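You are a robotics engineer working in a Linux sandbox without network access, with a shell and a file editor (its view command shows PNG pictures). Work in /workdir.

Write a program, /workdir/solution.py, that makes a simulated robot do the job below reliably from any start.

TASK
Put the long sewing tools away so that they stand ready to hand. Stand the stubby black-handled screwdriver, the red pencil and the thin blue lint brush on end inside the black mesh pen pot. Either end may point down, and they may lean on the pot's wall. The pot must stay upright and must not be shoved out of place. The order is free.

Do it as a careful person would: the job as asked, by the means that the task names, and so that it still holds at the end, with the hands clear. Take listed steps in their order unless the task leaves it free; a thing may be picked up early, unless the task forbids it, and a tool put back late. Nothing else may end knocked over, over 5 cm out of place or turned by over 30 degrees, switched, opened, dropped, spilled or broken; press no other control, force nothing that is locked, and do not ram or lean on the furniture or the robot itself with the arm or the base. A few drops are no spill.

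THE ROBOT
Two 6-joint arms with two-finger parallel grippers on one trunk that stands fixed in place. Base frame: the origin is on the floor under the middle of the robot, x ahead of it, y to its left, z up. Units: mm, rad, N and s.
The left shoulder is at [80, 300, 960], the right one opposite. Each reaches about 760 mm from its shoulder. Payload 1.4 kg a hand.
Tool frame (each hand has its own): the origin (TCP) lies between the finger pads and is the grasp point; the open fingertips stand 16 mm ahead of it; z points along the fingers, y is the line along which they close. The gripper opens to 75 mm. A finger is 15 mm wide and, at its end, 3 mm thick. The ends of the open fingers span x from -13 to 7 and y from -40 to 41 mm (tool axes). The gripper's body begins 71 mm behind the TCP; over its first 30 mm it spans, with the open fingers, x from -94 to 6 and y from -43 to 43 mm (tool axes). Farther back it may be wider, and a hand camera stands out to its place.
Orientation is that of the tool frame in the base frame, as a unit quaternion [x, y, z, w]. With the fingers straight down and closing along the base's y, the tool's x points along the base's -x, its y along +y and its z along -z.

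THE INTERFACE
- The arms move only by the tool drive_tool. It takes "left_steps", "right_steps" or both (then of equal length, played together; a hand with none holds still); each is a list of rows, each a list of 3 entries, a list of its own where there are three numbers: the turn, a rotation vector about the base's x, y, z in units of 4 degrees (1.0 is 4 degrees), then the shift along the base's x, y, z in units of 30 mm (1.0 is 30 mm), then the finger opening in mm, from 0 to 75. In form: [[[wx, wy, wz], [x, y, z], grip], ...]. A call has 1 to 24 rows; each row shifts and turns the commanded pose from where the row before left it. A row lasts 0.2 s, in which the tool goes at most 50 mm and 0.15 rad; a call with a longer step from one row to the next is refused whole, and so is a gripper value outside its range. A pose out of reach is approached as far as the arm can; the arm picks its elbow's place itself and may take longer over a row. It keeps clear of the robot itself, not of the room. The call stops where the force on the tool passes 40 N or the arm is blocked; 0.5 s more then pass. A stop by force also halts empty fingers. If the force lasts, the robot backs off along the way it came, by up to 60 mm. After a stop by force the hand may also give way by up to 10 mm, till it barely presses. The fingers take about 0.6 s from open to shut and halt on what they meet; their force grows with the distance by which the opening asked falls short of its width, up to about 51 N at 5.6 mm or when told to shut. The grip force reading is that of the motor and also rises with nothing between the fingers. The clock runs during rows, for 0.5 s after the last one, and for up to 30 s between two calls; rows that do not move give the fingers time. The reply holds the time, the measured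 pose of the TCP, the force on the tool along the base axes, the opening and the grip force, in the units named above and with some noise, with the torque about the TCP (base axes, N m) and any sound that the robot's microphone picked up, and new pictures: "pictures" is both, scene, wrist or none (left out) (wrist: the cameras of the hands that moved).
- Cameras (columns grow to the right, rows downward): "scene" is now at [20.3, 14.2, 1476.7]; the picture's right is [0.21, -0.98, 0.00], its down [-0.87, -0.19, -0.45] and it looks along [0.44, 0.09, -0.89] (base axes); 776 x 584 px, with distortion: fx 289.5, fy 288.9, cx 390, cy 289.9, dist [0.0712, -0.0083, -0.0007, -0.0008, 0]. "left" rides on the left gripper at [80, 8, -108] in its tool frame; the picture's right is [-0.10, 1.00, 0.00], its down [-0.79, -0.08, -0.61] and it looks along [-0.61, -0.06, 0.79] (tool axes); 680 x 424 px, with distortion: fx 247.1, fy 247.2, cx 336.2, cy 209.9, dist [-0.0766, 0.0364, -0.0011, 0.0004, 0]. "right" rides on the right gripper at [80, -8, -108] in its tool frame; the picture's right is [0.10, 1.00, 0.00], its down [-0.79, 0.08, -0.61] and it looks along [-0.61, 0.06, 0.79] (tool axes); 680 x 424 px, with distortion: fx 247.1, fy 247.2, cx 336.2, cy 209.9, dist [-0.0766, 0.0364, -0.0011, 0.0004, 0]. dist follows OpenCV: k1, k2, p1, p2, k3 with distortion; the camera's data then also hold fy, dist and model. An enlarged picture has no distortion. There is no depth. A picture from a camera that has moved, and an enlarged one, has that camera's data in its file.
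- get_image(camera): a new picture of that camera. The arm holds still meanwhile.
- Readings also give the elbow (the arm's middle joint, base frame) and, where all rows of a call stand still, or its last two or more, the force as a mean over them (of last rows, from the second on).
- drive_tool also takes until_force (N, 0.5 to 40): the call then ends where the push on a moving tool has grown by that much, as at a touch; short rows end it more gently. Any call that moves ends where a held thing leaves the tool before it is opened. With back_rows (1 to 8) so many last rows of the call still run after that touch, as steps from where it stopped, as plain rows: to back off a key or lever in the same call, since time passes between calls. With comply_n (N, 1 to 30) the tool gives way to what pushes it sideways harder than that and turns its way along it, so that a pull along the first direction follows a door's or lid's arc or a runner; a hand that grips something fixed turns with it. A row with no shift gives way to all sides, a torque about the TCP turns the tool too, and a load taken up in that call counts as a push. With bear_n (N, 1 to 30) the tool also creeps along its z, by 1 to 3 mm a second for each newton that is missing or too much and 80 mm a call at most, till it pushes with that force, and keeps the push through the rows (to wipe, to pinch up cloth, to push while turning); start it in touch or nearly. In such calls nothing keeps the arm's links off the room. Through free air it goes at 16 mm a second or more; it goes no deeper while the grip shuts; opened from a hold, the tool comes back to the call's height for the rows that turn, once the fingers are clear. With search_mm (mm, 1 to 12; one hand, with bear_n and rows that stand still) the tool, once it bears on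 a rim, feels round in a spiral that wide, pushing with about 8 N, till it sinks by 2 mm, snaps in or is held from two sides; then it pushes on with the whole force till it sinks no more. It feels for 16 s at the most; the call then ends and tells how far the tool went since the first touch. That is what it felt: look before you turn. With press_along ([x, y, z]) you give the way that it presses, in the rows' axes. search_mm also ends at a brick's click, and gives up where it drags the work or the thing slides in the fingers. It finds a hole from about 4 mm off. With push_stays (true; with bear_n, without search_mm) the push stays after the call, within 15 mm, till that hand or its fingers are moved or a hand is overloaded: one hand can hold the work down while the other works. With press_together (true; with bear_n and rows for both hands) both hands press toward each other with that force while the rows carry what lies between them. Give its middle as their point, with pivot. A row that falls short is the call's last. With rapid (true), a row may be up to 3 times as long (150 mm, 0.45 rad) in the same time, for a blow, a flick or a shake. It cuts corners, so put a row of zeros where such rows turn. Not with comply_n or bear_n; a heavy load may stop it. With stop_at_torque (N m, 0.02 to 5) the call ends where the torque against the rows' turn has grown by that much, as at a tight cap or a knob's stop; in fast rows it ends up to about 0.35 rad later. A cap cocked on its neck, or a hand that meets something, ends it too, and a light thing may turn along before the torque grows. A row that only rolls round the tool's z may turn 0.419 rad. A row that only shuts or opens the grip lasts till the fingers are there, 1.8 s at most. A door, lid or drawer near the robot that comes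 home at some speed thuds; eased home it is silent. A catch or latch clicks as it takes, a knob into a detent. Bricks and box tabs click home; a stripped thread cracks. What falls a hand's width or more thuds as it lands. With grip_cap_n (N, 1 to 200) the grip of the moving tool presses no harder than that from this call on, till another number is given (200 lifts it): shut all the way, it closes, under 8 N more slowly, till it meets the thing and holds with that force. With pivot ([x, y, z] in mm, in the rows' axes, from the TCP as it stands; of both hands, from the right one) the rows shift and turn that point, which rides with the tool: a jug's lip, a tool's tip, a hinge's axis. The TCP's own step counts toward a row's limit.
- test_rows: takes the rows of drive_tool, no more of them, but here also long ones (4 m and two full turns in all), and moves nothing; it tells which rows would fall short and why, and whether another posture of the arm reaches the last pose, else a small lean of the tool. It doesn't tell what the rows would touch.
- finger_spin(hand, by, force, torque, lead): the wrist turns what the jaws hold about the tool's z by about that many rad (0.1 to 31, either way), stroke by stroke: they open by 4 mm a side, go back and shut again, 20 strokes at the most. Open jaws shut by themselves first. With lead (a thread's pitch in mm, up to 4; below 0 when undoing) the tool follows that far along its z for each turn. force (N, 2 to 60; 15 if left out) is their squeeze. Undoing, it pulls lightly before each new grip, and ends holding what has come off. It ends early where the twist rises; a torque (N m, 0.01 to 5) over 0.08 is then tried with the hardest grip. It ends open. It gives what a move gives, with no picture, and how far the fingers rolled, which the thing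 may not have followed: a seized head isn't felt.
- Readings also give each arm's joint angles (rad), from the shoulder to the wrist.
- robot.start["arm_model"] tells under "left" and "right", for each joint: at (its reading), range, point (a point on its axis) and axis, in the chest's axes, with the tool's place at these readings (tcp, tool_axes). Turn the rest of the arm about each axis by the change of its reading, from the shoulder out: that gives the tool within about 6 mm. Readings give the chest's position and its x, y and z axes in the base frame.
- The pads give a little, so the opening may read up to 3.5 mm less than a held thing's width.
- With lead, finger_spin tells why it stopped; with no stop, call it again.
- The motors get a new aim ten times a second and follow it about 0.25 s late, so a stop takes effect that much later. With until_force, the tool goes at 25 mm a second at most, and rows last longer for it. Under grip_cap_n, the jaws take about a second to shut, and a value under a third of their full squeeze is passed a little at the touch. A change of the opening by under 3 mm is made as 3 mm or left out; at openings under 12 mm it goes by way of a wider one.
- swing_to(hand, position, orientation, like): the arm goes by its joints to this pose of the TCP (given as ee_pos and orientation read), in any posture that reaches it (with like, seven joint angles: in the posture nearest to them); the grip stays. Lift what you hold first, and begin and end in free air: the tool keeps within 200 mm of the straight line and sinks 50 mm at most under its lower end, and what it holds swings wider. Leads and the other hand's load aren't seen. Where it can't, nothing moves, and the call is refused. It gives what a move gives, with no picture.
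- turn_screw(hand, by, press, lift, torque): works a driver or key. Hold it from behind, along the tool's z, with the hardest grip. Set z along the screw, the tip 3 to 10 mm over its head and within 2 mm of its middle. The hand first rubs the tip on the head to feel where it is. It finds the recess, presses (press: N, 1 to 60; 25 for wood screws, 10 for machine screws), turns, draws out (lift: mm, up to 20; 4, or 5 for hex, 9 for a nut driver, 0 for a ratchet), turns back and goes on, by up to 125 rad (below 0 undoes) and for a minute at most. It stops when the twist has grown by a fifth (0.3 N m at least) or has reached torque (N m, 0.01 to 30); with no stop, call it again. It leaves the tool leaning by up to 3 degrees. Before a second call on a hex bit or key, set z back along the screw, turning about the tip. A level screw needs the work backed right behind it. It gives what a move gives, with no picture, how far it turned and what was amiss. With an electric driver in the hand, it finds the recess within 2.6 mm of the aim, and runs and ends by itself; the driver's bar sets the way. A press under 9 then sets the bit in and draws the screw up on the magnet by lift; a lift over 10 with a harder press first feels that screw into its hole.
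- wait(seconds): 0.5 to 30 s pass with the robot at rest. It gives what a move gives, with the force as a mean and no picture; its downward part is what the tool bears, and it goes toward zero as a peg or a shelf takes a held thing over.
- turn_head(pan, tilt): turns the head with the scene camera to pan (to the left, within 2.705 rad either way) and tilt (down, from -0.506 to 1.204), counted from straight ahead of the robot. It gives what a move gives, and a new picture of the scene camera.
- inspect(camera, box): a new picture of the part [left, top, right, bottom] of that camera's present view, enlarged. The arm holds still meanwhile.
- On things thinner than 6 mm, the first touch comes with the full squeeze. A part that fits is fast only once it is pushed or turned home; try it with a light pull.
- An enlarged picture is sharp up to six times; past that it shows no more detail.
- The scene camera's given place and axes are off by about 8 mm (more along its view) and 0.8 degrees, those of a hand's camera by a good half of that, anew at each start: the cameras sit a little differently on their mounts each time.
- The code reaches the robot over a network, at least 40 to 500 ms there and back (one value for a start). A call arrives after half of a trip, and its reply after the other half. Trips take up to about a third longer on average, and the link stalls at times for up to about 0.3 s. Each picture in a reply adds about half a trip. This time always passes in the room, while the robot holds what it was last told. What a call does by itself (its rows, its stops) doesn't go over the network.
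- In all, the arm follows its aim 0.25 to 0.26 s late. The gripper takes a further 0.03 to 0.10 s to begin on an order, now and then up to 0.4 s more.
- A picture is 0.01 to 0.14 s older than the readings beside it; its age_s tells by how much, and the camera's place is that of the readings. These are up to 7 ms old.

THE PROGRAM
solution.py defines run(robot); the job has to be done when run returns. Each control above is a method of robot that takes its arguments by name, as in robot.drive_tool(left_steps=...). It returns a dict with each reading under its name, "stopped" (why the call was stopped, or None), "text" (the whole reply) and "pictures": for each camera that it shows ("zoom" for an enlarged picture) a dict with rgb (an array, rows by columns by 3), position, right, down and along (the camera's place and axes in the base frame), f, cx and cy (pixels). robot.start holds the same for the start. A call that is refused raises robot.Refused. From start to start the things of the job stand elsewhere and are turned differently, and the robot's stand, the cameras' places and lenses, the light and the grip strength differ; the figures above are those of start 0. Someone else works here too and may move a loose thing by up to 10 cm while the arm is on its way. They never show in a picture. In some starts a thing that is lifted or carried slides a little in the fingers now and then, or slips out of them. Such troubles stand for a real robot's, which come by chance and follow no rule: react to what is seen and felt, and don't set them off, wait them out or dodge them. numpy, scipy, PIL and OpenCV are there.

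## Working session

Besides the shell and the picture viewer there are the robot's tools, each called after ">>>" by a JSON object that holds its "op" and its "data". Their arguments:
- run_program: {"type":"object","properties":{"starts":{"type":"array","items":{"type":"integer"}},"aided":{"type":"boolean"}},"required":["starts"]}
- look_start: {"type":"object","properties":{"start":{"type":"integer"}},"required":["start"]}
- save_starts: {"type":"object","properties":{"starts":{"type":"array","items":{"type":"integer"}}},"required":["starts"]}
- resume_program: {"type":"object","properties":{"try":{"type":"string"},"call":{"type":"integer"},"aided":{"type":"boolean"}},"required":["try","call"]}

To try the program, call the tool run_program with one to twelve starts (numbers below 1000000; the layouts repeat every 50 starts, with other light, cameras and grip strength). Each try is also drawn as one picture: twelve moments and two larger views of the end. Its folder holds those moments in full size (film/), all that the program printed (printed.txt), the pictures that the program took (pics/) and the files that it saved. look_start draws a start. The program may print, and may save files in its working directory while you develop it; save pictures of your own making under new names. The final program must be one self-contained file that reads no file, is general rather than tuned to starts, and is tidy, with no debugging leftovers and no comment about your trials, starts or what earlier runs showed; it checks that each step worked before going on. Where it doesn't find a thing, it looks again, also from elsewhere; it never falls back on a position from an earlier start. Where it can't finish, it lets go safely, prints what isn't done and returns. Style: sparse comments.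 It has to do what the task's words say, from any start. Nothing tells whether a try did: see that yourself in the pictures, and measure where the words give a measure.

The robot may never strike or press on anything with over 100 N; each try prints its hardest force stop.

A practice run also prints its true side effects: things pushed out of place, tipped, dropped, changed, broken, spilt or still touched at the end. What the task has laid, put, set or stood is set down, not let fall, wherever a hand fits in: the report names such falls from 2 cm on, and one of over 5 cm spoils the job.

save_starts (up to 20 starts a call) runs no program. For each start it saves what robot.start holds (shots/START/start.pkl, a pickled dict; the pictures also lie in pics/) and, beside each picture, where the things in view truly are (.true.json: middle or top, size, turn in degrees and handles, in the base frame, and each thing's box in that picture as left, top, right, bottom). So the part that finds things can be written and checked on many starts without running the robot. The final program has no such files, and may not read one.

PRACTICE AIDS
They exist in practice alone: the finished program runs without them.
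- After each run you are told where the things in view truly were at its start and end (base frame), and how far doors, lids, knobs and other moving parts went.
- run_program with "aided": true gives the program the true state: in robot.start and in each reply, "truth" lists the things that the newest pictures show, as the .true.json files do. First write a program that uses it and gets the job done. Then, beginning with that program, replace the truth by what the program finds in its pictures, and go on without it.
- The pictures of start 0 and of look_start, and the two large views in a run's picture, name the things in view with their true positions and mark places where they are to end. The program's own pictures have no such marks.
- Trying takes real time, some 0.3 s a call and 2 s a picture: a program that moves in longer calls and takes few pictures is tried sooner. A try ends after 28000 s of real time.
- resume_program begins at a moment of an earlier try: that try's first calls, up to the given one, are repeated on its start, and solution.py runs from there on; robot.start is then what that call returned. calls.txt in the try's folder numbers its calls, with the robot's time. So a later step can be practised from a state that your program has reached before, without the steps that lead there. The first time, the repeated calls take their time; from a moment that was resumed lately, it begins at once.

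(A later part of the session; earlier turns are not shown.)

```bash
cd /workdir && cat src/a_geo.py src/b_see.py
```

```text
"""Stand the screwdriver, the lint brush and the pencil in the pen pot (mm, rad, base frame)."""
import copy
import itertools
from collections import Counter
from dataclasses import dataclass, field, replace

import cv2
import numpy as np
from scipy.spatial.transform import Rotation

X, Y, Z = np.eye(3)
DEG = np.pi / 180
SIDES = ("left", "right")
TABLE = 780.0
POT_FLOOR, POT_RIM = TABLE + 4, TABLE + 98
POT_INNER, POT_OUTER = 37.0, 40.5
POT_TOP = (POT_RIM - TABLE) * Z  # from its foot


def turn(vector):
    return Rotation.from_rotvec(vector).as_matrix()


def rotvec(matrix):
    return Rotation.from_matrix(matrix).as_rotvec()


def norm(v):
    return np.linalg.norm(v, axis=-1)


def unit(v):
    return v / np.maximum(norm(v), 1e-9)[..., None]


def heading(yaw, slope=0.0):
    yaw, slope = np.broadcast_arrays(yaw, slope)
    return np.stack([np.cos(yaw) * np.cos(slope), np.sin(yaw) * np.cos(slope), np.sin(slope)], -1)


def bearing(v):
    return np.arctan2(v[..., 1], v[..., 0])


def wrap(angle):
    return (angle + np.pi) % (2 * np.pi) - np.pi


def ramp(value, low, high):
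    return np.clip((value - low) / (high - low), 0, 1)


def grid(*axes):
    return np.stack(np.meshgrid(*axes, indexing="ij"), -1).reshape(-1, len(axes)).astype(float)


def span(half, step):
    return np.arange(-half, half + step / 2, step)


def maximise(score, start, spread, rounds=14, size=160):
    """Cross-entropy search; score takes a batch of parameter rows."""
    rng = np.random.default_rng(0)
    mean, cov = np.array(start, float), np.diag(np.square(spread, dtype=float))
    best = mean
    for _ in range(rounds):
        rows = rng.multivariate_normal(mean, cov, size, method="eigh")
        rows[0], rows[1] = best, mean
        values = score(rows)
        elite = rows[np.argsort(-values)[:size // 8]]
        best = elite[0]
        cov = 0.25 * cov + 0.75 * (elite - mean).T @ (elite - mean) / len(elite)
        mean = elite.mean(0)
    return best, values.max()


@dataclass
class Pose:
    p: np.ndarray
    R: np.ndarray

    def place(self, local):
        return self.p + local @ self.R.T

    def local(self, points):
        return (points - self.p) @ self.R

    def shifted(self, by):
        return Pose(self.p + by, self.R)

    def turned(self, rotation, about):
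        return Pose(about + rotation @ (self.p - about), rotation @ self.R)

    def steps_to(self, goal, step, angle):
        rotation = rotvec(goal.R @ self.R.T)
        count = int(max(norm(goal.p - self.p) / step, norm(rotation) / angle)) + 1
        return [Pose(self.p + share * (goal.p - self.p), turn(share * rotation) @ self.R)
                for share in np.arange(1, count + 1) / count]


@dataclass
class Rod:
    """A tool's middle and its direction toward the working end."""
    c: np.ndarray
    d: np.ndarray

    def at(self, station):
        return self.c + np.multiply.outer(station, self.d)

    def shifted(self, by):
        return Rod(self.c + by, self.d)

    def pivoted(self, near, d):
        """Turned into the direction d about its point that is nearest to near."""
        station = (near - self.c) @ self.d
        return Rod(self.at(station) - station * d, d)

    def carried(self, hand):
        return Rod(hand.place(self.c), hand.R @ self.d)

    def within(self, hand):
        return Rod(hand.local(self.c), self.d @ hand.R)


# ---------------------------------------------------------------- arm and hand

UPPER_ARM, FOREARM, WRIST_LINK = 264.0, np.array([245.0, 0, 60]), 74.0
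FOREARM_BEND = np.arctan2(FOREARM[2], FOREARM[0])
WRIST_TO_TCP = np.array([44.0, 0, 166.3])
TOOL_AT_ZERO = np.column_stack([-Z, Y, X])
STRETCH = 505.0  # from shoulder to wrist; a straighter arm shakes and misreads its force
JOINT_LOW = np.array([-2.5, -1.53, -np.inf, -1.536, -1.45, -2.06])
JOINT_HIGH = np.array([2.5, 2.05, 3.0, 1.536, 1.45, 2.06])
MIRROR = np.array([-1, 1, 1, 1, -1, -1])
FINGER_FRONT, FINGER_HEEL, FINGER_END = 6.0, -4.0, 16.0


def outward(side):
    return 1 if side == "left" else -1


def arm_root(side):
    return np.array([60.0, 300.0 * outward(side), 960.0])


def spin(axis, angle):
    c, s = np.cos(angle), np.sin(angle)
    i, j = (axis + 1) % 3, (axis + 2) % 3
    matrix = np.eye(3)
    matrix[i, i], matrix[i, j], matrix[j, i], matrix[j, j] = c, -s, s, c
    return matrix


def forward(side, q):
    frame = spin(2, q[0])
    point = arm_root(side) + 20 * frame[:, 0]
    for angle, link in ((q[1], UPPER_ARM * Z), (q[2] - np.pi / 2, FOREARM), (q[3], WRIST_LINK * X)):
        frame = frame @ spin(1, angle)
        point = point + frame @ link
    R = frame @ spin(2, q[4]) @ spin(0, q[5]) @ TOOL_AT_ZERO
    return Pose(point + R @ WRIST_TO_TCP, R)


def inverse(side, pose):
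    """Joint angles; a pose beyond reach gives a straight elbow."""
    v = pose.p - pose.R @ WRIST_TO_TCP - arm_root(side)
    yaw = bearing(v)
    frame = spin(2, -yaw) @ pose.R @ TOOL_AT_ZERO.T
    swing = np.arcsin(np.clip(frame[1, 0], -1, 1))
    pitch = np.arctan2(-frame[2, 0], frame[0, 0])
    frame = spin(2, -swing) @ spin(1, -pitch) @ frame
    r = np.hypot(v[0], v[1]) - 20 - WRIST_LINK * np.cos(pitch)
    h = v[2] + WRIST_LINK * np.sin(pitch)
    a, b, d = UPPER_ARM, norm(FOREARM), np.hypot(r, h)
    shoulder = np.arctan2(r, h) - np.arccos(np.clip((a * a + d * d - b * b) / (2 * a * d), -1, 1))
    elbow = np.arccos(np.clip((d * d - a * a - b * b) / (2 * a * b), -1, 1)) + FOREARM_BEND
    wrist = pitch - shoulder - elbow + np.pi / 2
    return np.array([yaw, shoulder, elbow, wrist, swing, np.arctan2(frame[2, 1], frame[1, 1])])


def joint_room(side, *poses):
    """The least margin to a joint's limit, in rad; 20 mm short of full stretch count as 0.1."""
    q = np.array([inverse(side, pose) for pose in poses])
    stretch = norm(UPPER_ARM * X + norm(FOREARM) * heading(q[:, 2] - FOREARM_BEND))
    return min((q - JOINT_LOW).min(), (JOINT_HIGH - q).min(), (STRETCH - stretch.max()) / 200)


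def hand_axes(yaw, pitch, lean=0.0):
    """Fingers down with the tool's x toward yaw, then pitched that way and leant sideways."""
    d = heading(yaw)
    return np.column_stack([d, np.cross(d, Z), -Z]) @ spin(0, lean) @ spin(1, pitch)


def finger_back(z):
    return np.interp(z, [-48, -40, -32, FINGER_END], [-95, -68, -52, FINGER_HEEL])


def finger_thickness(z):
    return np.interp(z, [-58, -14, FINGER_END], [22, 6, 2])


def finger_points(opening, heights, across=2):
    z, share = grid(heights, np.linspace(0, 1, across)).T
    x = FINGER_FRONT + share * (finger_back(z) - FINGER_FRONT)
    return [np.vstack([np.column_stack([x, sign * (opening / 2 + thick), z]) for thick in (0 * z, finger_thickness(z))])
            for sign in (-1, 1)]


def as_balls(points, radius=0.0):
    """Rows of (x, y, z, radius)."""
    return np.column_stack([points, np.full(len(points), radius)])


HAND_BODY = np.vstack([
    as_balls(grid([-95, -60, -25, 7], [-47, 0, 47], [-65, -100])), as_balls(grid([-44], [0], [-110, -140]), 34),
    as_balls([[-44, 0, -190]], 62), as_balls(grid([0, 25, 50], [0], [-120]), 14), as_balls([[82, 0, -118]], 25)])


def hand_balls(opening):
    fingers = np.vstack(finger_points(opening, [16, 8, 0, -8, -16, -24, -32, -40, -48, -62], 4))
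    return np.vstack([as_balls(fingers), HAND_BODY])


# ---------------------------------------------------------------- the tools

RED, BLUE, DARK, SEEN = range(4)


@dataclass(eq=False)
class Tool:
    name: str
    profile: list        # (station, radius) along the axis
    marks: list          # (from, to, colour, weight); a negative weight means "not this colour"
    axis_height: float   # when it lies on the table
    holds: list          # stations to hold it by for the pot; the farther end goes down
    pitches: list        # of the hand for such a hold, in degrees, the best first
    handles: list        # stations to hold it by for a move on the table, the best first

    @property
    def half(self):
        return self.profile[-1][0]

    @property
    def fat(self):
        return self.axis_height > 10

    @property
    def rest(self):
        """The station on which it lies."""
        return -30.0 if self.fat else 0.0

    def resting(self, rod, table=TABLE):
        return rod.shifted((table + self.axis_height - rod.at(self.rest)[2]) * Z)

    def radius(self, station):
        return np.interp(station, *zip(*self.profile))

    def balls(self, rod):
        first = self.profile[0][0] + (12 if self.fat else 0)
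        stations = np.linspace(first, self.half, int(self.half / 3))
        return np.column_stack([rod.at(stations), self.radius(stations)])


SCREWDRIVER = Tool(
    "screwdriver",
    [(-47, 4), (-43, 12), (-38, 16.5), (-34, 17.5), (-21, 17), (-11, 15), (-4, 12.3), (2, 13.5), (6, 11),
     (6.5, 3), (43, 3), (47, 1.5)],
    [(-45, 5, DARK, 1.0), (-59, -49, DARK, -1.0), (32, 45, DARK, 1.5), (48, 55, DARK, -1.0)],
    16.5, [31], [28, 22], [-27])
BRUSH = Tool(
    "lint brush",
    [(-59, 2.8), (0, 3.6), (41, 3.7), (59, 5)],
    [(-58.5, 27.5, BLUE, 1.0), (-68, -60, BLUE, -1.0), (29, 39, BLUE, -1.0), (29, 39, DARK, -1.0),
     (42, 58, DARK, 1.0), (60, 68, DARK, -1.0)],
    3.6, [-45], [25, 18, 10], [5, -20, 20, -45])
PENCIL = Tool(
    "pencil",
    [(-86, 3.5), (70.5, 3.7), (86, 1)],
    [(-63.5, 70.5, RED, 1.0), (-85.5, -77, RED, 0.7), (-76, -65, RED, -1.0), (72, 84, RED, -1.0)],
    3.6, [-52, 54], [25, 18, 10, 2], [0, -25, 25, -50, 55])
TOOLS = (SCREWDRIVER, BRUSH, PENCIL)


def lower_end(tool, held):
    """Which end of a held tool goes down (1: the working end), and where that end is in the tool frame."""
    way = 1 if held.d[0] > 0 else -1
    return way, held.at(way * tool.half)


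# ---------------------------------------------------------------- seeing

def camera_of(picture):
    u, _, vt = np.linalg.svd(np.column_stack([picture[k] for k in ("right", "down", "along")]))
    return Pose(np.array(picture["position"], float), u @ vt)


class View:
    """A picture as maps of colour evidence (-0.5 to 0.5, and 0 where hidden), with its camera."""

    def __init__(self, picture, distance):
        self.camera = camera_of(picture)
        self.focal = np.array([picture["f"], picture.get("fy", picture["f"])])
        self.centre = np.array([picture["cx"], picture["cy"]])
        self.dist, self.distance = picture.get("dist"), distance
        self.image = cv2.GaussianBlur(picture["rgb"].astype(np.float32), (0, 0), 0.6)
        self.maps = self._evidence(self.image, picture["f"] / distance)
        self.size = np.array(picture["rgb"].shape[1::-1])

    @staticmethod
    def _evidence(image, pixels_per_mm):
        def filtered(operation, reach):
            size = 2 * int(reach * pixels_per_mm + 0.2) + 1
            return cv2.morphologyEx(image, operation, cv2.getStructuringElement(cv2.MORPH_ELLIPSE, (size, size)))

        no_mesh, no_glare = filtered(cv2.MORPH_CLOSE, 1.2), filtered(cv2.MORPH_OPEN, 3.0)
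        level = no_mesh.sum(2)
        low, high = np.percentile(level, [78, 92])
        table = np.median(no_mesh[(level >= low) & (level <= high)], 0) + 1
        r, g, b = np.moveaxis(np.stack([no_mesh, no_glare]) / table, 3, 0)
        red = ramp((r - g - np.maximum(g - b, 0)) / (r + 0.15), 0.1, 0.35).max(0)
        blue = ramp((b - r) / (b + 0.08), 0.12, 0.3).max(0)
        dark = ramp(no_mesh.max(2) / table.max(), 0.72, 0.24) * (1 - 0.7 * np.maximum(red, blue))
        return np.dstack([red - 0.5, blue - 0.5, dark - 0.5, np.ones_like(dark)]).astype(np.float32)

    def show_change(self, earlier):
        """Keeps red and blue only where an earlier picture of the same part differs; all change counts as dark."""
        now, then = self.image + 20, earlier.image + 20
        ratio = np.log(now / then)
        change = cv2.GaussianBlur(norm(ratio - np.median(ratio, axis=(0, 1))), (0, 0), 1.0)
        self.maps[..., DARK] = ramp(change, 0.2, 0.7) - 0.5
        self.maps[..., :DARK] = np.minimum(self.maps[..., :DARK], ramp(change, 0.1, 0.4)[..., None] - 0.5)

    def project(self, points):
        q = self.camera.local(points)
        depth = np.maximum(q[..., 2], 1e-3)
        x, y = np.clip(q[..., 0] / depth, -9, 9), np.clip(q[..., 1] / depth, -9, 9)
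        if self.dist is not None:
            k1, k2, p1, p2 = self.dist[:4]
            r = np.minimum(x * x + y * y, 3.5)
            gain = 1 + k1 * r + k2 * r * r
            x, y = (x * gain + 2 * p1 * x * y + p2 * (r + 2 * x * x),
                    y * gain + 2 * p2 * x * y + p1 * (r + 2 * y * y))
        return np.stack([x, y], -1) * self.focal + self.centre

    def sample(self, points):
        pixels = self.project(points.reshape(-1, 3)).astype(np.float32)
        block = np.resize(pixels, (len(pixels) // 256 + 1, 256, 2))
        found = cv2.remap(self.maps, block, None, cv2.INTER_LINEAR)
        return found.reshape(-1, 4)[:len(pixels)].reshape(points.shape[:-1] + (4,))

    def hide(self, points, margin=2):
        mask = np.zeros(self.maps.shape[:2], np.uint8)
        hull = cv2.convexHull(np.round(self.project(points)).astype(np.int32))
        cv2.fillConvexPoly(mask, hull, 1)
        cv2.polylines(mask, [hull], True, 1, 2 * margin + 1)
        self.maps[mask > 0] = 0

    def hide_hand(self, hand, opening, margin=2):
        for heights in ([16, -14], [-14, -32], [-32, -48, -62]):
            for points in finger_points(opening, heights):
                self.hide(hand.place(points), margin)
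        reach = max(47, opening / 2 + 22)
        self.hide(hand.place(grid([-95, 7], [-reach, reach], [-60, -100])), margin)
        self.hide(hand.place(grid([-75, -13], [-31, 31], [-100, -150])), margin)

    def hide_tool(self, tool, rod, margin=3.0):
        around = unit(grid([-1, 0, 1], [-1, 0, 1], [-1, 0, 1]))
        balls = tool.balls(rod)
        for part in np.array_split(balls, 4):
            self.hide((part[:, None, :3] + (part[:, None, 3:] + margin) * around).reshape(-1, 3), 4)


def zoom(robot, camera, whole, points):
    """An enlarged part of a camera's whole view that takes in the points."""
    pixels = whole.project(points)
    middle, size = (pixels.min(0) + pixels.max(0)) / 2, whole.size
    half = size / 2 * np.clip((np.ptp(pixels, axis=0) / size).max(), 1 / 8, 1)
    middle = np.clip(middle, half, size - half)
    box = [int(round(v)) for v in (*(middle - half), *(middle + half))]
    view = View(robot.inspect(camera=camera, box=box)["pictures"]["zoom"], norm(points.mean(0) - whole.camera.p))
    view.request = {"camera": camera, "box": box}
    return view


def zoom_again(robot, earlier):
    view = View(robot.inspect(**earlier.request)["pictures"]["zoom"], earlier.distance)
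    view.camera = earlier.camera
    return view


def column(foot, radius, low, high):
    around = foot + radius * heading(np.arange(24) * 15 * DEG)
    return np.vstack([around + low * Z, around + high * Z])


def tool_contrast(view, tool, centres, axes, blur=0.0):
    """For each pose and station: how the station stands out in its colour, whether it is seen, its weight."""
    parts = []
    for low, high, colour, weight in tool.marks:
        edges = np.linspace(low, high, int((high - low) / (3 + blur)) + 2)
        parts += [(s, colour, weight * (edges[1] - edges[0])) for s in (edges[1:] + edges[:-1]) / 2]
    stations, colours, weights = np.array(parts).T
    radius = tool.radius(np.where(weights > 0, stations, np.clip(stations, 8 - tool.half, tool.half - 14)))[:, None]
    inner = radius * np.array([-0.8, -0.4, 0, 0.4, 0.8])
    outer = radius * np.array([1.05, 1.3]) + blur + np.array([1.0, 2.5])
    sight = centres - view.camera.p
    across = unit(np.cross(axes, sight))
    past_near_end = (np.abs(stations) > tool.half) & (stations * (axes * sight).sum(1, keepdims=True) < 0)
    skin = np.where(past_near_end, -0.7, 0.7) * radius[:, 0]
    middle = centres[:, None] + stations[:, None] * axes[:, None] + skin[..., None] * np.cross(axes, across)[:, None]
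    found = view.sample(middle[:, :, None] + np.hstack([inner, outer, -outer])[..., None] * across[:, None, None])
    own = np.take_along_axis(found, colours.astype(int)[None, :, None, None], 3)[..., 0]
    steps = own[..., :5].mean(2) - np.stack([own[..., 5:7].mean(2), own[..., 7:].mean(2)])
    return np.maximum(steps.min(0), 0) + np.minimum(steps.max(0), 0), found[..., :5, SEEN].mean(2), weights


def tool_agreement(view, tool, centres, axes, blur=0.0):
    """About the length, in mm, over which the picture agrees with each pose."""
    contrast, seen, weights = tool_contrast(view, tool, centres, axes, blur)
    return ((contrast - 0.15 * (weights > 0)) * seen) @ weights


def broadside(view, centres, axes):
    return norm(np.cross(axes, unit(centres - view.camera.p)))


def tool_score(view, tool, centres, axes, blur=0.0):
    return tool_agreement(view, tool, centres, axes, blur) * broadside(view, centres, axes)


def tool_quality(view, tool, rod):
    """Mean contrast of the visible stations, and the share of the tool that they make up."""
    contrast, seen, weights = tool_contrast(view, tool, rod.c[None], rod.d[None])
    shown = seen[0] * np.maximum(weights, 0)
    return contrast[0] @ shown / max(shown.sum(), 1), shown.sum() / np.maximum(weights, 0).sum()


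def is_plain(view, tool, rod, least_contrast, least_share):
    contrast, share = tool_quality(view, tool, rod)
    return contrast > least_contrast and share > least_share


def in_batches(score, rows, size=500):
    return np.concatenate([score(rows[i:i + size]) for i in range(0, len(rows), size)])


def pot_score(view, feet, blur=0.0, tilts=np.zeros((1, 3))):
    """Contrast of the rim and of the outline of the base, 1 at best, for each foot point."""
    radial = heading(np.arange(40) * 9 * DEG)
    total = 0
    for height, is_rim in ((94.7, True), (4.0, False)):
        ring = height * Z + 38.7 * radial
        middle = feet[:, None] + ring + np.cross(tilts[:, None], ring - POT_TOP)
        normal = unit(np.cross(np.cross(Z, radial), middle - view.camera.p))
        sideways = (normal * radial).sum(2, keepdims=True)
        normal = normal * np.sign(sideways)
        half = np.hypot(1.9 * sideways, 3.6 * normal[..., 2:])
        beyond = half + blur + np.array([1.0, 2.5])
        if is_rim:
            offsets = np.concatenate([half * np.array([-0.7, -0.25, 0.25, 0.7]), beyond, -beyond], 2)
        else:
            steps = blur + np.array([0.7, 1.5, 2.5, 4.0])
            offsets = np.concatenate([half - steps, half + steps], 2)
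        dark = view.sample(middle[:, :, None] + offsets[..., None] * normal[:, :, None])[..., DARK]
        total = total + (dark[..., :4].mean(2) - dark[..., 4:].mean(2)).mean(1) * (0.7 if is_rim else 0.3)
    return total


def fit_mount(view, hand, opening):
    """How far the hand's camera sits from its stated place (tool axes), from the outline of the fingers."""
    z = np.linspace(14, -40, 16)
    edge, out = [], []
    for sign in (-1, 1):
        edge += [np.column_stack([FINGER_FRONT + 0 * z, sign * (opening / 2 + finger_thickness(z)), z]),
                 np.column_stack([finger_back(z), sign * opening / 2 + 0 * z, z])[:12],
                 np.tile([FINGER_FRONT, sign * (opening / 2 + 1), FINGER_END], (4, 1))]
        out += [np.tile(sign * Y, (16, 1)), np.tile(-sign * Y, (12, 1)), np.tile([0.8, 0, 0.6], (4, 1))]
    edge, out = np.vstack(edge), np.vstack(out)

    def score(rows, steps):
        probes = edge[:, None] + np.concatenate([-steps, steps])[:, None] * out[:, None]
        dark = view.sample(hand.place(probes - rows[:, None, None]))[..., DARK]
        return (dark[..., :len(steps)].mean(2) - dark[..., len(steps):].mean(2)).mean(1)

    rows = grid(span(14, 2), span(14, 2), span(14, 2))
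    start = rows[in_batches(lambda r: score(r, np.array([1.0, 2.5, 4.0])), rows).argmax()]
    return maximise(lambda r: score(r, np.array([0.4, 1.0, 1.8])), start, [2, 1, 2])


def table_spots(middle, half_x, half_y, step, height):
    return grid(middle[0] + span(half_x, step), middle[1] + span(half_y, step), [height])


def fit_lying(view, tool, rod):
    """Refines the pose of a lying tool."""
    along, shown = heading(bearing(rod.d)), broadside(view, rod.c, rod.d)
    spread = np.array([4 / max(shown, 0.4) ** 1.5, 4, 4 / tool.half, 3 * DEG])

    def poses(rows):
        axes = heading(bearing(rod.d) + rows[:, 2], np.clip(rows[:, 3], -14 * DEG, 14 * DEG))
        return rod.at(tool.rest) + rows[:, :1] * along + rows[:, 1:2] * np.cross(Z, along) - tool.rest * axes, axes

    def score(rows):
        return (shown * tool_agreement(view, tool, *poses(rows)) - 0.1 * (rows[:, 0] / spread[0]) ** 2
                - (40 if tool.fat else 150) * rows[:, 3] ** 2)

    row, best = maximise(score, np.zeros(4), spread, 16)
    return Rod(*(part[0] for part in poses(row[None]))), best


def find_lying(view, tool, spots, yaws):
    """The pose that is most like the tool with its middle at one of the spots, and its score."""
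    colour = tool.marks[0][2]
    ring = spots[:, None] + (2 * tool.radius(0) + 3) * heading(np.arange(12) * 30 * DEG)
    stands_out = view.sample(spots)[:, colour] - view.sample(ring)[..., colour].mean(1)
    rows = grid(np.argsort(-stands_out)[:400], np.arange(*yaws, (10 if tool.fat else 4) * DEG))
    centres, axes = spots[rows[:, 0].astype(int)], heading(rows[:, 1])
    scores = in_batches(lambda i: tool_score(view, tool, centres[i], axes[i], 2.5), np.arange(len(rows)))
    fits = []
    for _ in range(3):
        best = scores.argmax()
        fits.append(fit_lying(view, tool, Rod(centres[best], axes[best])))
        scores[(norm(centres - centres[best]) < 25) & (axes @ axes[best] > 0.8)] = -np.inf
    return max(fits, key=lambda fit: fit[1])


def find_pot(view, spots):
    """The middle of the pot's foot, near one of the spots, and its score."""
    start = spots[in_batches(lambda feet: pot_score(view, feet, 3.0), spots).argmax()]
    row, score = maximise(lambda rows: pot_score(view, start + rows), np.zeros(3), [3, 3, 0])
    return start + row, score


def find_tilted_pot(view, foot, reach):
    """The pot in a view whose camera's pose is in doubt: its foot if it stood upright, its tilt and its score."""
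    along = unit(foot + POT_TOP - view.camera.p)
    across = unit(np.cross(along, Z))
    axes = np.array([across, np.cross(along, across), along])

    def score(rows, blur=0.0):
        return pot_score(view, foot + rows[:, :3] @ axes, blur, rows[:, 3:] @ np.array([X, Y]))

    rows = grid(span(reach, 4), span(reach, 4), [0], span(5 * DEG, 5 * DEG), span(5 * DEG, 5 * DEG))
    start = rows[in_batches(lambda r: score(r, 2.5), rows).argmax()]
    row, best = maximise(score, start, [2, 2, 15, 3 * DEG, 3 * DEG], 20)
    return foot + row[:3] @ axes, np.append(row[3:], 0), best


def hide_rim_and_floor(view, foot):
    around = heading(np.arange(25) * 15 * DEG)
    for pair in zip(around, around[1:]):
        view.hide(foot + np.vstack([r * np.array(pair) + h * Z for r in (POT_INNER, POT_OUTER) for h in (91, 98)]), 1)
    view.hide(column(foot, POT_OUTER, 0, 8), 1)


def find_standing(views, tool, way, foot):
    """The tool as it leans in the pot with that end down (1: the working end), or None; and its score."""
    low_room, high_room = (POT_INNER - 13, 50) if tool.fat else (POT_INNER - 3, POT_INNER - 3)

    def poses(rows):
        low = np.column_stack([rows[:, :2], np.full(len(rows), POT_FLOOR - TABLE)])
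        up = unit(np.column_stack([rows[:, 2:] - rows[:, :2], np.full(len(rows), POT_RIM - POT_FLOOR)]))
        return foot + low + tool.half * up, -way * up

    def outside(rows):
        return np.maximum(norm(rows[:, :2]) - low_room, 0) + np.maximum(norm(rows[:, 2:]) - high_room, 0)

    def score(rows, blur=0.0):
        return sum(tool_score(view, tool, *poses(rows), blur) for view in views) - outside(rows)

    rows = grid(*[span(room, room / 5) for room in (low_room, low_room, high_room, high_room)])
    rows = rows[outside(rows) < 1]
    row, best = maximise(score, rows[in_batches(lambda r: score(r, 2.0), rows).argmax()], [4, 4, 4, 4])
    return Rod(*(part[0] for part in poses(row[None]))) if best > 7 else None, best


def fit_carried(views, tool, held, hand):
    """The held tool where the changes in the views show it, and the lower of its scores in them."""
    way, rod = lower_end(tool, held)[0], held.carried(hand)
    marks = ([(a, b, DARK, 1.0) for a, b, _, weight in tool.marks if weight >= 1]
             + [(*sorted((way * (tool.half + 2), way * (tool.half + 30))), DARK, -1.0)]
             + [mark for mark in tool.marks if mark[2] != DARK])
    shown = sorted((way * max(tool.half - 90, -20), way * (tool.half + 30)))
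    marks = [(*np.clip(mark[:2], *shown), *mark[2:]) for mark in marks]
    outline = replace(tool, marks=[mark for mark in marks if mark[1] > mark[0]])
    station = (FINGER_END * Z - held.c) @ held.d
    hinges = np.array([hand.R[:, 1], np.cross(rod.d, hand.R[:, 1])])
    spread = np.array([10, 10, 10, 7 * DEG, 3 * DEG])

    def poses(rows):
        axes = Rotation.from_rotvec(rows[:, 3:] @ hinges).apply(rod.d)
        return rod.at(station) + rows[:, :3] - station * axes, axes

    def scores(rows, blur=0.0):
        return np.array([tool_score(view, outline, *poses(rows), blur) for view in views])

    def score(rows, blur=0.0):
        return scores(rows, blur).sum(0) - np.log1p((rows / spread) ** 2).sum(1)

    rows = grid(span(30, 5), span(30, 5), span(30, 6) - 10, span(30 * DEG, 6 * DEG), [0])
    row, _ = maximise(score, rows[in_batches(lambda r: score(r, 2.5), rows).argmax()], 0.5 * spread, 22)
    return Rod(*(part[0] for part in poses(row[None]))), scores(row[None]).min()
```

```bash
cd /workdir && cat src/c_plan.py src/d_arm.py
```

```text
# ---------------------------------------------------------------- planning

HOVER = 56.0      # of the fingertips over the table
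VIEWING = 60.0    # the opening meanwhile
EDGE_ROOM = 100.0 # from the table's edge to a carried tool
OVER_POT = 112.0  # of a tool's lower end over the pot's floor


def placed(balls, pose):
    return np.column_stack([pose.place(balls[:, :3]), balls[:, 3]])


def gap_between(these, those):
    if not len(these) or not len(those):
        return np.inf
    return (norm(these[:, None, :3] - those[:, :3]) - these[:, 3:] - those[:, 3]).min()


def gap_to_pot(balls, foot):
    return (np.maximum(norm(balls[:, :2] - foot[:2]) - POT_OUTER, balls[:, 2] - POT_RIM) - balls[:, 3]).min()


def gap_to_wall(balls, foot):
    """From the pot's wall, on either side of it."""
    aside = np.abs(norm(balls[:, :2] - foot[:2]) - (POT_INNER + POT_OUTER) / 2) - (POT_OUTER - POT_INNER) / 2
    return (np.hypot(np.maximum(aside, 0), np.maximum(balls[:, 2] - POT_RIM, 0)) - balls[:, 3]).min()


def gap_to_table(balls):
    return (balls[:, 2] - balls[:, 3]).min() - TABLE


@dataclass
class Scene:
    """What the head has seen."""
    views: list
    foot: np.ndarray     # of the pot
    standing: dict       # tool: its rod, counted from the pot's foot
    lying: dict = field(default_factory=dict)   # tool: its rod
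    scores: dict = field(default_factory=dict)  # of the lying tools' fits

    def shift(self, by):
        self.foot = self.foot + by
        self.lying = {tool: rod.shifted(by) for tool, rod in self.lying.items()}
        for view in self.views:
            view.camera = view.camera.shifted(by)

    def is_bare(self, points):
        found = np.array([view.sample(points * (X + Y) + TABLE * Z) for view in self.views])
        seen = found[..., SEEN] > 0.99
        return seen.any(0) & ~(seen & (found[..., :SEEN].max(-1) > -0.15)).any(0)

    def edge(self):
        """The x at which the table's top begins; its front face looks like 16 mm more of it."""
        rows = np.arange(280, 520, 4)
        bare = self.is_bare(grid(rows, span(300, 20), [0])).reshape(len(rows), -1).mean(1)
        return 16 + rows[np.argmax(np.minimum.accumulate(bare[::-1])[::-1] > 0.3)]

    def contents(self):
        return np.vstack([np.empty((0, 4))] + [tool.balls(rod.shifted(self.foot)) for tool, rod in self.standing.items()])

    def others(self, but):
        return np.vstack([np.empty((0, 4))] + [tool.balls(rod) for tool, rod in self.lying.items() if tool is not but])

    def pot_gap(self, balls):
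        return min(gap_to_pot(balls, self.foot), gap_between(balls, self.contents()))

    def gap(self, balls, but):
        """How clear the balls stay of the pot and, with a lesser demand, of the lying tools."""
        return min(self.pot_gap(balls), gap_between(balls, self.others(but)) + 10)


@dataclass
class Grasp:
    side: str
    tool: Tool
    station: float
    way: int      # 1: the hand's x points to the tool's working end
    pitch: float
    lean: float = 0.0

    @property
    def width(self):
        return 2 * self.tool.radius(self.station)

    @property
    def opening(self):
        return min(max(self.width + 20, 32) + 26 * abs(self.lean), 75.0)

    @property
    def tip(self):
        """The point between the fingertips that goes under the tool's axis; it is nearer to the lower finger."""
        return np.array([np.interp(self.pitch, [-0.2, 0.2], [FINGER_FRONT, FINGER_HEEL]), 13 * self.lean, FINGER_END])

    def is_like(self, other):
        return ((type(self), self.side, self.tool, self.way) == (type(other), other.side, other.tool, other.way)
                and abs(self.pitch - other.pitch) < 10 * DEG and abs(self.lean - other.lean) < 10 * DEG)

    def pose(self, rod):
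        R = hand_axes(bearing(self.way * rod.d), self.pitch, self.lean)
        height = TABLE + (self.opening / 2 - abs(self.tip[1])) * abs(np.sin(self.lean))
        return Pose(rod.at(self.station) * (X + Y) + height * Z - R @ self.tip, R)

    def hover(self, rod, scene):
        """Above the grasp and clear of the pot, if possible with the tool in view between the fingers."""
        rise = HOVER + (VIEWING - self.opening) / 2 * abs(np.sin(self.lean))
        above = self.pose(rod).shifted(rise * Z)
        aside = -rise * np.tan(self.lean) * np.cross(Z, heading(bearing(self.way * rod.d)))
        away = unit((above.place(-60 * (X + Z)) - scene.foot) * (X + Y))
        poses = (above.shifted(share * aside + back * away) for share in (1, 0.5, 0) for back in (0, 10, 20, 30))
        return max(poses, key=lambda pose: (joint_room(self.side, pose) > 0,
                                            min(scene.pot_gap(placed(hand_balls(VIEWING), pose)), 40)))

    def held(self):
        along = np.array([np.cos(self.pitch), 0, np.sin(self.pitch)])
        crossing = self.tip * (X + Z) + self.tool.axis_height * np.cross(Y, along)
        return Rod(crossing - self.station * self.way * along, self.way * along)

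    def level(self):
        return replace(self, lean=0.0)

    def room(self, rod):
        pose = self.pose(rod)
        return joint_room(self.side, pose, pose.shifted(HOVER * Z))

    def gap(self, rod, scene):
        return scene.gap(placed(hand_balls(self.opening), self.pose(rod)), self.tool)


class Stroke(Grasp):
    """Shut fingertips that are set down beyond a tool, to draw it nearer."""
    opening = 0.0

    @property
    def tip(self):
        return super().tip * (X + Z)

    def inward(self, rod):
        across = unit(np.cross(Z, rod.d))
        return across * np.sign(across @ (arm_root(self.side) - rod.c))

    def pose(self, rod):
        beyond = 10 + self.width / 2 * np.tan(np.pi / 4 + abs(self.lean) / 2)
        return super().pose(rod.shifted(-beyond * self.inward(rod)))


def pot_grasps(tool, sides, pitches, leans=(0,)):
    """Grasps from which the tool can go straight into the pot."""
    return [Grasp(side, tool, station, 1 if station < 0 else -1, pitch * DEG, lean * DEG)
            for pitch, lean, station, side in itertools.product(pitches, leans, tool.holds, sides)]


def plan_pot_grasp(tool, scene, sides, failed):
    def worth(grasp):
        return (min(grasp.room(rod), 0.3) + grasp.pitch - 1.5 * abs(grasp.lean) + min(grasp.gap(rod, scene), 50) / 200
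                - 0.2 * sum(map(grasp.is_like, failed)))

    rod = scene.lying[tool]
    grasps = pot_grasps(tool, sides, tool.pitches, (0, -7, 7))
    return max((grasp for grasp in grasps if grasp.room(rod) > 0.09 and grasp.gap(rod, scene) > 18
                and sum(map(grasp.is_like, failed)) < 3), key=worth, default=None)


def free_lies(tool, scene, sides):
    """Poses on the bare table from which the tool can be taken for the pot, the easy and near ones first."""
    rod, edge = scene.lying[tool], scene.edge()
    rows = grid(edge + np.arange(45, 230, 15), span(380, 20), np.arange(0, 360, 15) * DEG)
    centres, axes = np.column_stack([rows[:, :2], np.full(len(rows), TABLE + tool.axis_height)]), heading(rows[:, 2])
    effort = (norm(centres - rod.c) + 40 * np.abs(wrap(rows[:, 2] - bearing(rod.d)))
              + 2 * np.maximum(edge + EDGE_ROOM - rows[:, 0], 0))
    for margin, room, pitches in ((45, 0.24, tool.pitches[:1]), (36, 0.17, tool.pitches[:2]), (27, 0.11, tool.pitches)):
        along, aside = grid(span(tool.half + margin / 2, 15), span(margin, margin / 3)).T
        points = centres[:, None] + along[:, None] * axes[:, None] + aside[:, None] * np.cross(Z, axes)[:, None]
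        vacated = norm(points - rod.at(np.clip((points - rod.c) @ rod.d, -tool.half, tool.half))) < tool.axis_height + 18
        free = ((scene.is_bare(points) | vacated) & (points[..., 0] > edge)).all(1)
        grasps = pot_grasps(tool, sides, pitches)
        for i in np.flatnonzero(free)[np.argsort(effort[free])]:
            lie = Rod(centres[i], axes[i])
            if any(grasp.room(lie) > room and grasp.gap(lie, scene) > margin + 5 for grasp in grasps) \
                    and scene.gap(tool.balls(lie), tool) > margin + 5:
                yield lie


def plan_lie(grasp, lies, scene):
    level = grasp.level()
    return next((lie for lie in lies if level.room(lie) > 0.1 and level.gap(lie, scene) > 40), None)


def plan_pull(stroke, scene):
    """Where a stroke should leave the tool: as well within a level hand's reach as the free room allows."""
    tool, rod = stroke.tool, scene.lying[stroke.tool]
    hand, edge = placed(hand_balls(0), stroke.pose(rod)), scene.edge()

    def ease(lie):
        grasps = (Grasp(side, tool, tool.handles[0], way, pitch * DEG)
                  for side, way, pitch in itertools.product(SIDES, (1, -1), (0, -15, -30)))
        return max(min(grasp.room(lie), 0.25, grasp.gap(lie, scene) / 200) for grasp in grasps)

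    def is_free(pull):
        swept = np.vstack([tool.balls(rod), hand])
        return ((rod.c + pull)[0] > edge + 70 and joint_room(stroke.side, stroke.pose(rod.shifted(pull))) > 0.05
                and scene.gap(swept + np.append(pull + 35 * unit(pull), 0), tool) > min(scene.gap(swept, tool) - 1, 22))

    ways = heading(bearing(stroke.inward(rod)) + np.array([0, -20, 20]) * DEG)
    pulls = [pull for way in ways for pull in itertools.takewhile(is_free, np.outer(np.arange(10, 141, 15), way))]
    return max((rod.shifted(pull) for pull in pulls if norm(pull) > 30), default=None,
               key=lambda lie: ease(lie) - norm(lie.c - rod.c) / 3000 + (lie.c - rod.c) @ ways[0] / 4000)


def plan_shift(tool, scene, sides, failed):
    """A grasp or a stroke that reaches the tool where it lies, and a handier place for it."""
    def awkward(grasp):
        if isinstance(grasp, Stroke):
            askew = 0.5 + 0.3 * abs(grasp.lean) + abs(grasp.station - tool.rest) / 150
        else:
            askew = np.interp(abs(grasp.lean) / (1.6 if tool.fat else 1), [0, 12 * DEG, 48 * DEG], [0, 0.3, 2.5])
        return (askew + 0.5 * abs(grasp.pitch - 0.1) + abs(grasp.station - tool.handles[0]) / 250
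                - np.interp(grasp.room(rod), [0, 0.06, 0.16], [0, 0.3, 0.43]) - min(grasp.gap(rod, scene), 25) / 25
                + 0.15 * sum(map(grasp.is_like, failed)))

    rod = scene.lying[tool]
    leans = (0, 4, -4, 8, -8, 12, -12, 18, -18, 24, -24, 32, -32, 40, -40, 48, -48)
    grasps = [kind(side, tool, station, way, pitch * DEG, lean * DEG) for kind, side, station, way, pitch, lean
              in itertools.product((Grasp, Stroke), SIDES, tool.handles, (1, -1), range(-36, 25, 6), leans)]
    grasps = [grasp for grasp in grasps if grasp.room(rod) > 0.02 and grasp.gap(rod, scene) > 4
              and gap_to_table(placed(HAND_BODY, grasp.pose(rod))) > 8]
    lies = list(itertools.islice(free_lies(tool, scene, sides), 300))
    plans = ((grasp, plan_pull(grasp, scene) if isinstance(grasp, Stroke) else plan_lie(grasp, lies, scene))
             for grasp in sorted(grasps, key=awkward))
    return next((plan for plan in plans if plan[1]), (None, None))


def pointing(yaw, slant):
    """The hand with its fingers that far from straight down, toward yaw, and its camera below."""
    return hand_axes(yaw + np.pi, -slant)


@dataclass
class Entry:
    """How a held tool goes into the pot."""
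    yaw: float
    slant: float        # of the fingers, at the end
    swing: float        # by this much more they slant above the pot, where the arm would be overstretched
    end: np.ndarray     # the lower end, in the tool frame
    spot: np.ndarray    # where that end meets the floor, from the pot's foot
    down: np.ndarray    # the way in

    def aim(self, foot, height):
        """Where the lower end is while it is that high over the pot's floor."""
        return foot + self.spot + height * self.down / self.down[2]

    def pose(self, foot, height):
        R = pointing(self.yaw, self.slant + self.swing * ramp(height, 20, 100))
        return Pose(self.aim(foot, height) - R @ self.end, R)

    def room(self, side, foot):
        return joint_room(side, *(self.pose(foot, height) for height in (0, 30, OVER_POT + 24)))


def approach(side, yaw, end, foot, edge):
    """A pose short of the pot and over the table, with the tool's lower end above the pot's contents."""
    R = pointing(yaw, 45 * DEG)
    ahead = max(min(edge + EDGE_ROOM - foot[0], 25), -110 * np.cos(yaw))
    aside = outward(side) * np.sqrt(110 ** 2 - ahead ** 2)
    near = Pose(foot + POT_TOP + (ahead, aside, 55) - R @ end, R)
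    poses = (near.shifted(back * unit((arm_root(side) - foot) * (X + Y))) for back in range(0, 160, 20))
    return next((pose for pose in poses if joint_room(side, pose) > 0.1), near)


def entries(side, tool, held, yaw, foot):
    """Ways in at the pot's middle, the best first; the screwdriver leans so that the fingers clear the rim."""
    way, end = lower_end(tool, held)
    upright = np.arccos(way * held.d[2])
    for lean in (10, 6, 14, 2, 18, 24, -4) if tool.fat else (0, 7, -7, 14):
        slant = min(upright - lean * DEG, 76 * DEG)
        down = -Z if tool.fat else way * pointing(yaw, slant) @ held.d
        swings = [Entry(yaw, slant, min(swing * DEG, 80 * DEG - slant), end, (POT_FLOOR - TABLE) * Z, down)
                  for swing in (0, 7, 14, 21)]
        yield max(swings, key=lambda entry: min(entry.room(side, foot), 0.13))


def plan_heading(side, tool, held, scene, least):
    """Where the fingers should point at the pot, with the head's view of it left free; None if out of reach."""
    foot, eye, edge = scene.foot, scene.views[0].camera.p, scene.edge()
    farther = foot + 14 * (Z + unit((foot - arm_root(side)) * (X + Y)))

    def worth(yaw):
        short = approach(side, yaw, lower_end(tool, held)[1], foot, edge)
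        rooms = np.array([entry.room(side, farther) for entry in entries(side, tool, held, yaw, farther)])
        if min(rooms.max(), joint_room(side, short)) < least:
            return -np.inf
        ease = (3 * np.minimum(rooms, 0.13) - 0.06 * np.arange(len(rooms)))[rooms >= least].max()
        aside = -outward(side) * wrap(yaw - bearing(foot - eye))
        return ease - 0.6 * abs(aside - 60 * DEG) - max(edge + 70 - short.place(held.c)[0], 0) / 150

    yaw = max(-outward(side) * np.arange(0, 121, 7.5) * DEG, key=worth)
    return yaw if worth(yaw) > -np.inf else None


def plan_entry(side, tool, held, yaw, scene, foot, avoid):
    """The lean and the spot on the floor that keep the tool and the hand clearest of pot and contents."""
    ways = list(entries(side, tool, held, yaw, foot))
    rooms = [entry.room(side, foot) for entry in ways]
    ways = [entry for entry, room in zip(ways, rooms) if room >= min(max(rooms), 0.06)]
    contents, hand, body = scene.contents(), hand_balls(20), tool.balls(held)
    fingers = as_balls(np.vstack(finger_points(15, np.arange(FINGER_END, -62, -2))))

    def worth(entry):
        poses = [entry.pose(scene.foot, height) for height in ((0, 35, 70, 100) if tool.fat else (0, 40))]
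        swept, last = np.vstack([placed(body, pose) for pose in poses]), poses[0]
        wall = gap_to_wall(swept, scene.foot)
        clear = min(wall, gap_to_wall(placed(fingers, last), scene.foot) + 1, gap_between(swept, contents) + 3,
                    gap_between(placed(hand, last), contents) + 8, gap_to_table(placed(hand, last)) - 10,
                    *(norm(entry.aim(0, 70) - point) for point in avoid))
        return clear + 0.25 * (entry.spot @ heading(yaw) if tool.fat else wall)

    shifts = grid(span(28, 4), span(28, 4), [0]) * (0.5 if tool.fat else 1)
    shifts = shifts[norm(shifts) <= shifts.max()]
    return max((replace(way, spot=way.spot + shift) for way in ways for shift in shifts), key=worth)


# ---------------------------------------------------------------- moving

GRIP_FORCE = 25
# Joint angles of a free left arm: out of the head's way, with the hand's camera on the table's middle.
LOOKOUTS = np.array([[0.7, -0.23, 1.96, 0.54, -1.23, 1.76], [0.55, -0.3, 1.7, 0.75, -0.95, 1.7]])


class Setback(Exception):
    """A step went wrong; the job goes on from a fresh look."""


class Arm:
    def __init__(self, robot, side):
        self.robot, self.side = robot, side
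        self._read(robot.start)
        self.command, self.grip = self.pose, 75.0
        self.whole = View(robot.start["pictures"][side], 300)
        self.lens = Pose(self.pose.local(self.whole.camera.p), self.pose.R.T @ self.whole.camera.R)
        self.mount, self.mount_score = np.zeros(3), 0.3
        self.lookouts = [forward(side, q) for q in LOOKOUTS * (1 if side == "left" else MIRROR)]
        self.table = TABLE + 4  # its height by this arm's readings
        self.grasp = self.tool = self.held = None

    def _read(self, reply):
        self.pose = Pose(np.array(reply[f"{self.side}_ee_pos"], float),
                         Rotation.from_quat(reply[f"{self.side}_orientation"]).as_matrix())
        self.opening = reply[f"{self.side}_width"]
        self.borne = reply[f"{self.side}_ft_force"][2]

    def balls(self):
        hand = hand_balls(self.opening)
        return np.vstack([hand, self.tool.balls(self.held)]) if self.tool else hand

    def is_holding(self):
        return self.tool is not None and 0.6 * self.grasp.width - 2.5 < self.opening < self.grasp.width + 5

    def follow(self, poses, grips=None):
        """Sends the poses as rows, each with its opening or else with the present one."""
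        steps = [(step, grip) for a, b, grip in zip([self.command] + poses, poses, grips or itertools.repeat(self.grip))
                 for step in a.steps_to(b, 40, 0.14)]
        for first in range(0, len(steps), 24):
            part = [(self.command, None)] + steps[first:first + 24]
            rows = [[(rotvec(b.R @ a.R.T) / (4 * DEG)).tolist(), ((b.p - a.p) / 30).tolist(), float(grip)]
                    for (a, _), (b, grip) in zip(part, part[1:])]
            reply = self.robot.drive_tool(**{f"{self.side}_steps": rows}, grip_cap_n=GRIP_FORCE)
            self._read(reply)
            self.command = self.pose if reply["stopped"] else part[-1][0]
            if self.tool and not self.is_holding():
                name, self.tool = self.tool.name, None
                raise Setback(f"the {name} is not in the fingers")
            if reply["stopped"]:
                raise Setback(reply["stopped"])

        self.grip = opening
        self.follow([self.command] * 2)

    def line(self, goal, step=12.0):
        self.follow(self.command.steps_to(goal, step, 0.06))

    def shift(self, by, step=12.0):
        self.line(self.command.shifted(by), step)

    def travel(self, goal, scene=None):
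        """Goes by the joints, arching over the table and the pot, with a load kept back from the table's edge."""
        start, stop = inverse(self.side, self.command), inverse(self.side, goal)
        balls, edge = self.balls(), scene.edge() if self.tool else None

        def path(arch, bulge, shares):
            joints = start + shares[:, None] * (stop - start)
            humps = np.sin(np.pi / 2 * np.minimum(4 * np.minimum(shares, 1 - shares), 1))
            joints[:, 1] -= arch * humps
            return [forward(self.side, q).shifted(bulge * hump * X) for q, hump in zip(joints, humps)]

        def gap(pose):
            there = placed(balls, pose)
            return min(gap_to_table(there) - 10, scene.gap(there, self.tool) if scene else np.inf)

        def fault(arch, bulge):
            shares = np.linspace(0, 1, 31)
            poses = path(arch, bulge, shares)
            gaps = np.array([gap(pose) for pose in poses])
            wanted = np.minimum(40, np.minimum(gaps[0] + 120 * shares, gaps[-1] + 120 * (1 - shares)) - 4)
            total = max((wanted - gaps).max(), 0) + arch + bulge / 200
            if self.tool:
                inland = np.array([pose.place(self.held.at(self.tool.rest))[0] for pose in poses]) - edge
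                strain = min(joint_room(self.side, poses[0], poses[-1]), 0.04) - joint_room(self.side, *poses)
                total += 0.1 * np.maximum(EDGE_ROOM - inland, 0).mean() + 300 * max(strain, 0)
            return total

        arch, bulge = min(itertools.product(np.arange(0, 0.9, 0.1), range(0, 121 if self.tool else 1, 30)),
                          key=lambda shape: fault(*shape))
        fine = np.linspace(0, 1, 121)
        poses = path(arch, bulge, fine)
        rows = np.cumsum([0] + [max(norm(b.p - a.p) / 28, norm(rotvec(b.R @ a.R.T)) / 0.1, np.abs(stop - start).max() / 11)
                                for a, b in zip(poses, poses[1:])])
        count = int(rows[-1]) + 3
        pace = np.minimum(np.minimum(np.arange(1, count + 1), np.arange(count, 0, -1)), 3) / 3
        done = np.cumsum(pace) / pace.sum() * rows[-1]
        self.follow(path(arch, bulge, np.interp(done, rows, fine)))

    def reach(self, goal, point, tolerance=2.0, tries=5):
        """Moves straight until the readings show that point of the hand at its goal, short of overstretching."""
        for attempt in range(tries):
            error = goal.place(point) - self.pose.place(point)
            rotation = rotvec(goal.R @ self.pose.R.T) * (attempt < 2)
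            if norm(error) < tolerance and norm(rotation) < 2 * DEG:
                return
            aims = [self.command.turned(turn(share * rotation), self.command.place(point)).shifted(share * error)
                    for share in (1, 0.75, 0.5, 0.25)]
            self.line(max(aims, key=lambda aim: min(joint_room(self.side, aim), -0.025)))

    def lower(self, point, path, height, step=4.0):
        """Brings the point down to that height, the hand following path(z); True if something bears it before."""
        stalled, axes = 0.0, path(self.pose.place(point)[2]).R
        while stalled < (7 if self.borne > 2.5 else 15):
            here = self.pose.place(point)
            if here[2] < height + 1:
                return False
            drop = min(step, max(here[2] - height, 3))
            now, then = path(here[2]), path(here[2] - drop)
            drift = np.clip((now.place(point) - here) * (X + Y) * (0.6 if stalled < 3 else 0), -3, 3)
            turned, axes = self.command.turned(then.R @ axes.T, self.command.place(point)), then.R
            self.line(turned.shifted(then.place(point) - now.place(point) + drift))
            sunk = here[2] - self.pose.place(point)[2]
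            stalled = stalled + drop - max(sunk, 0) if sunk < 0.4 * drop else 0.0
        return True

    def touch_down(self, point, goal):
        """Lowers the hand from above its goal until the table bears it; False if it doesn't."""
        height = goal.place(point)[2]
        self.reach(goal.shifted(38 * Z), point, 3.0, 3)
        self.shift(-14 * Z)
        if not self.lower(point, lambda z: goal.shifted((z - height) * Z), height - 25):
            return False
        self.table = (self.table + np.clip(self.fingertip_level(), TABLE - 6, TABLE + 14)) / 2
        return True

    def lift(self, height, step=12.0):
        """Goes up, and toward the shoulder as far as the arm is overstretched."""
        inward = unit((arm_root(self.side) - self.command.p) * (X + Y))
        goals = [self.command.shifted(height * Z + back * inward) for back in range(0, 41, 5)]
        self.line(max(goals, key=lambda goal: min(joint_room(self.side, goal), 0)), step)

    def let_go(self, opening):
        """Opens, gives the tool time to settle, and draws the fingers off it backward and upward."""
        self.tool = None
        self.set_grip(opening)
        self.follow([self.command] * 3)
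        self.shift(32 * unit(Z - self.pose.R[:, 2]), 6.0)
        self.lift(42)

    def fingertip_level(self):
        return self.pose.place(np.vstack(finger_points(self.opening, [FINGER_END])))[:, 2].min()

    def camera(self):
        return Pose(self.pose.place(self.lens.p), self.pose.R @ self.lens.R)

    def look(self, distance, calibrate=False):
        view = View(self.robot.get_image(camera=self.side)["pictures"][self.side], distance)
        view.camera = self.camera()
        if calibrate:
            mount, score = fit_mount(view, self.pose, self.opening)
            if score > self.mount_score:
                self.mount, self.mount_score = mount, score
        view.camera = view.camera.shifted(self.pose.R @ self.mount)
        view.hide_hand(self.pose, self.opening)
        return view

    def zoom(self, points):
        self.whole.camera = self.camera()
        return zoom(self.robot, self.side, self.whole, points)
```

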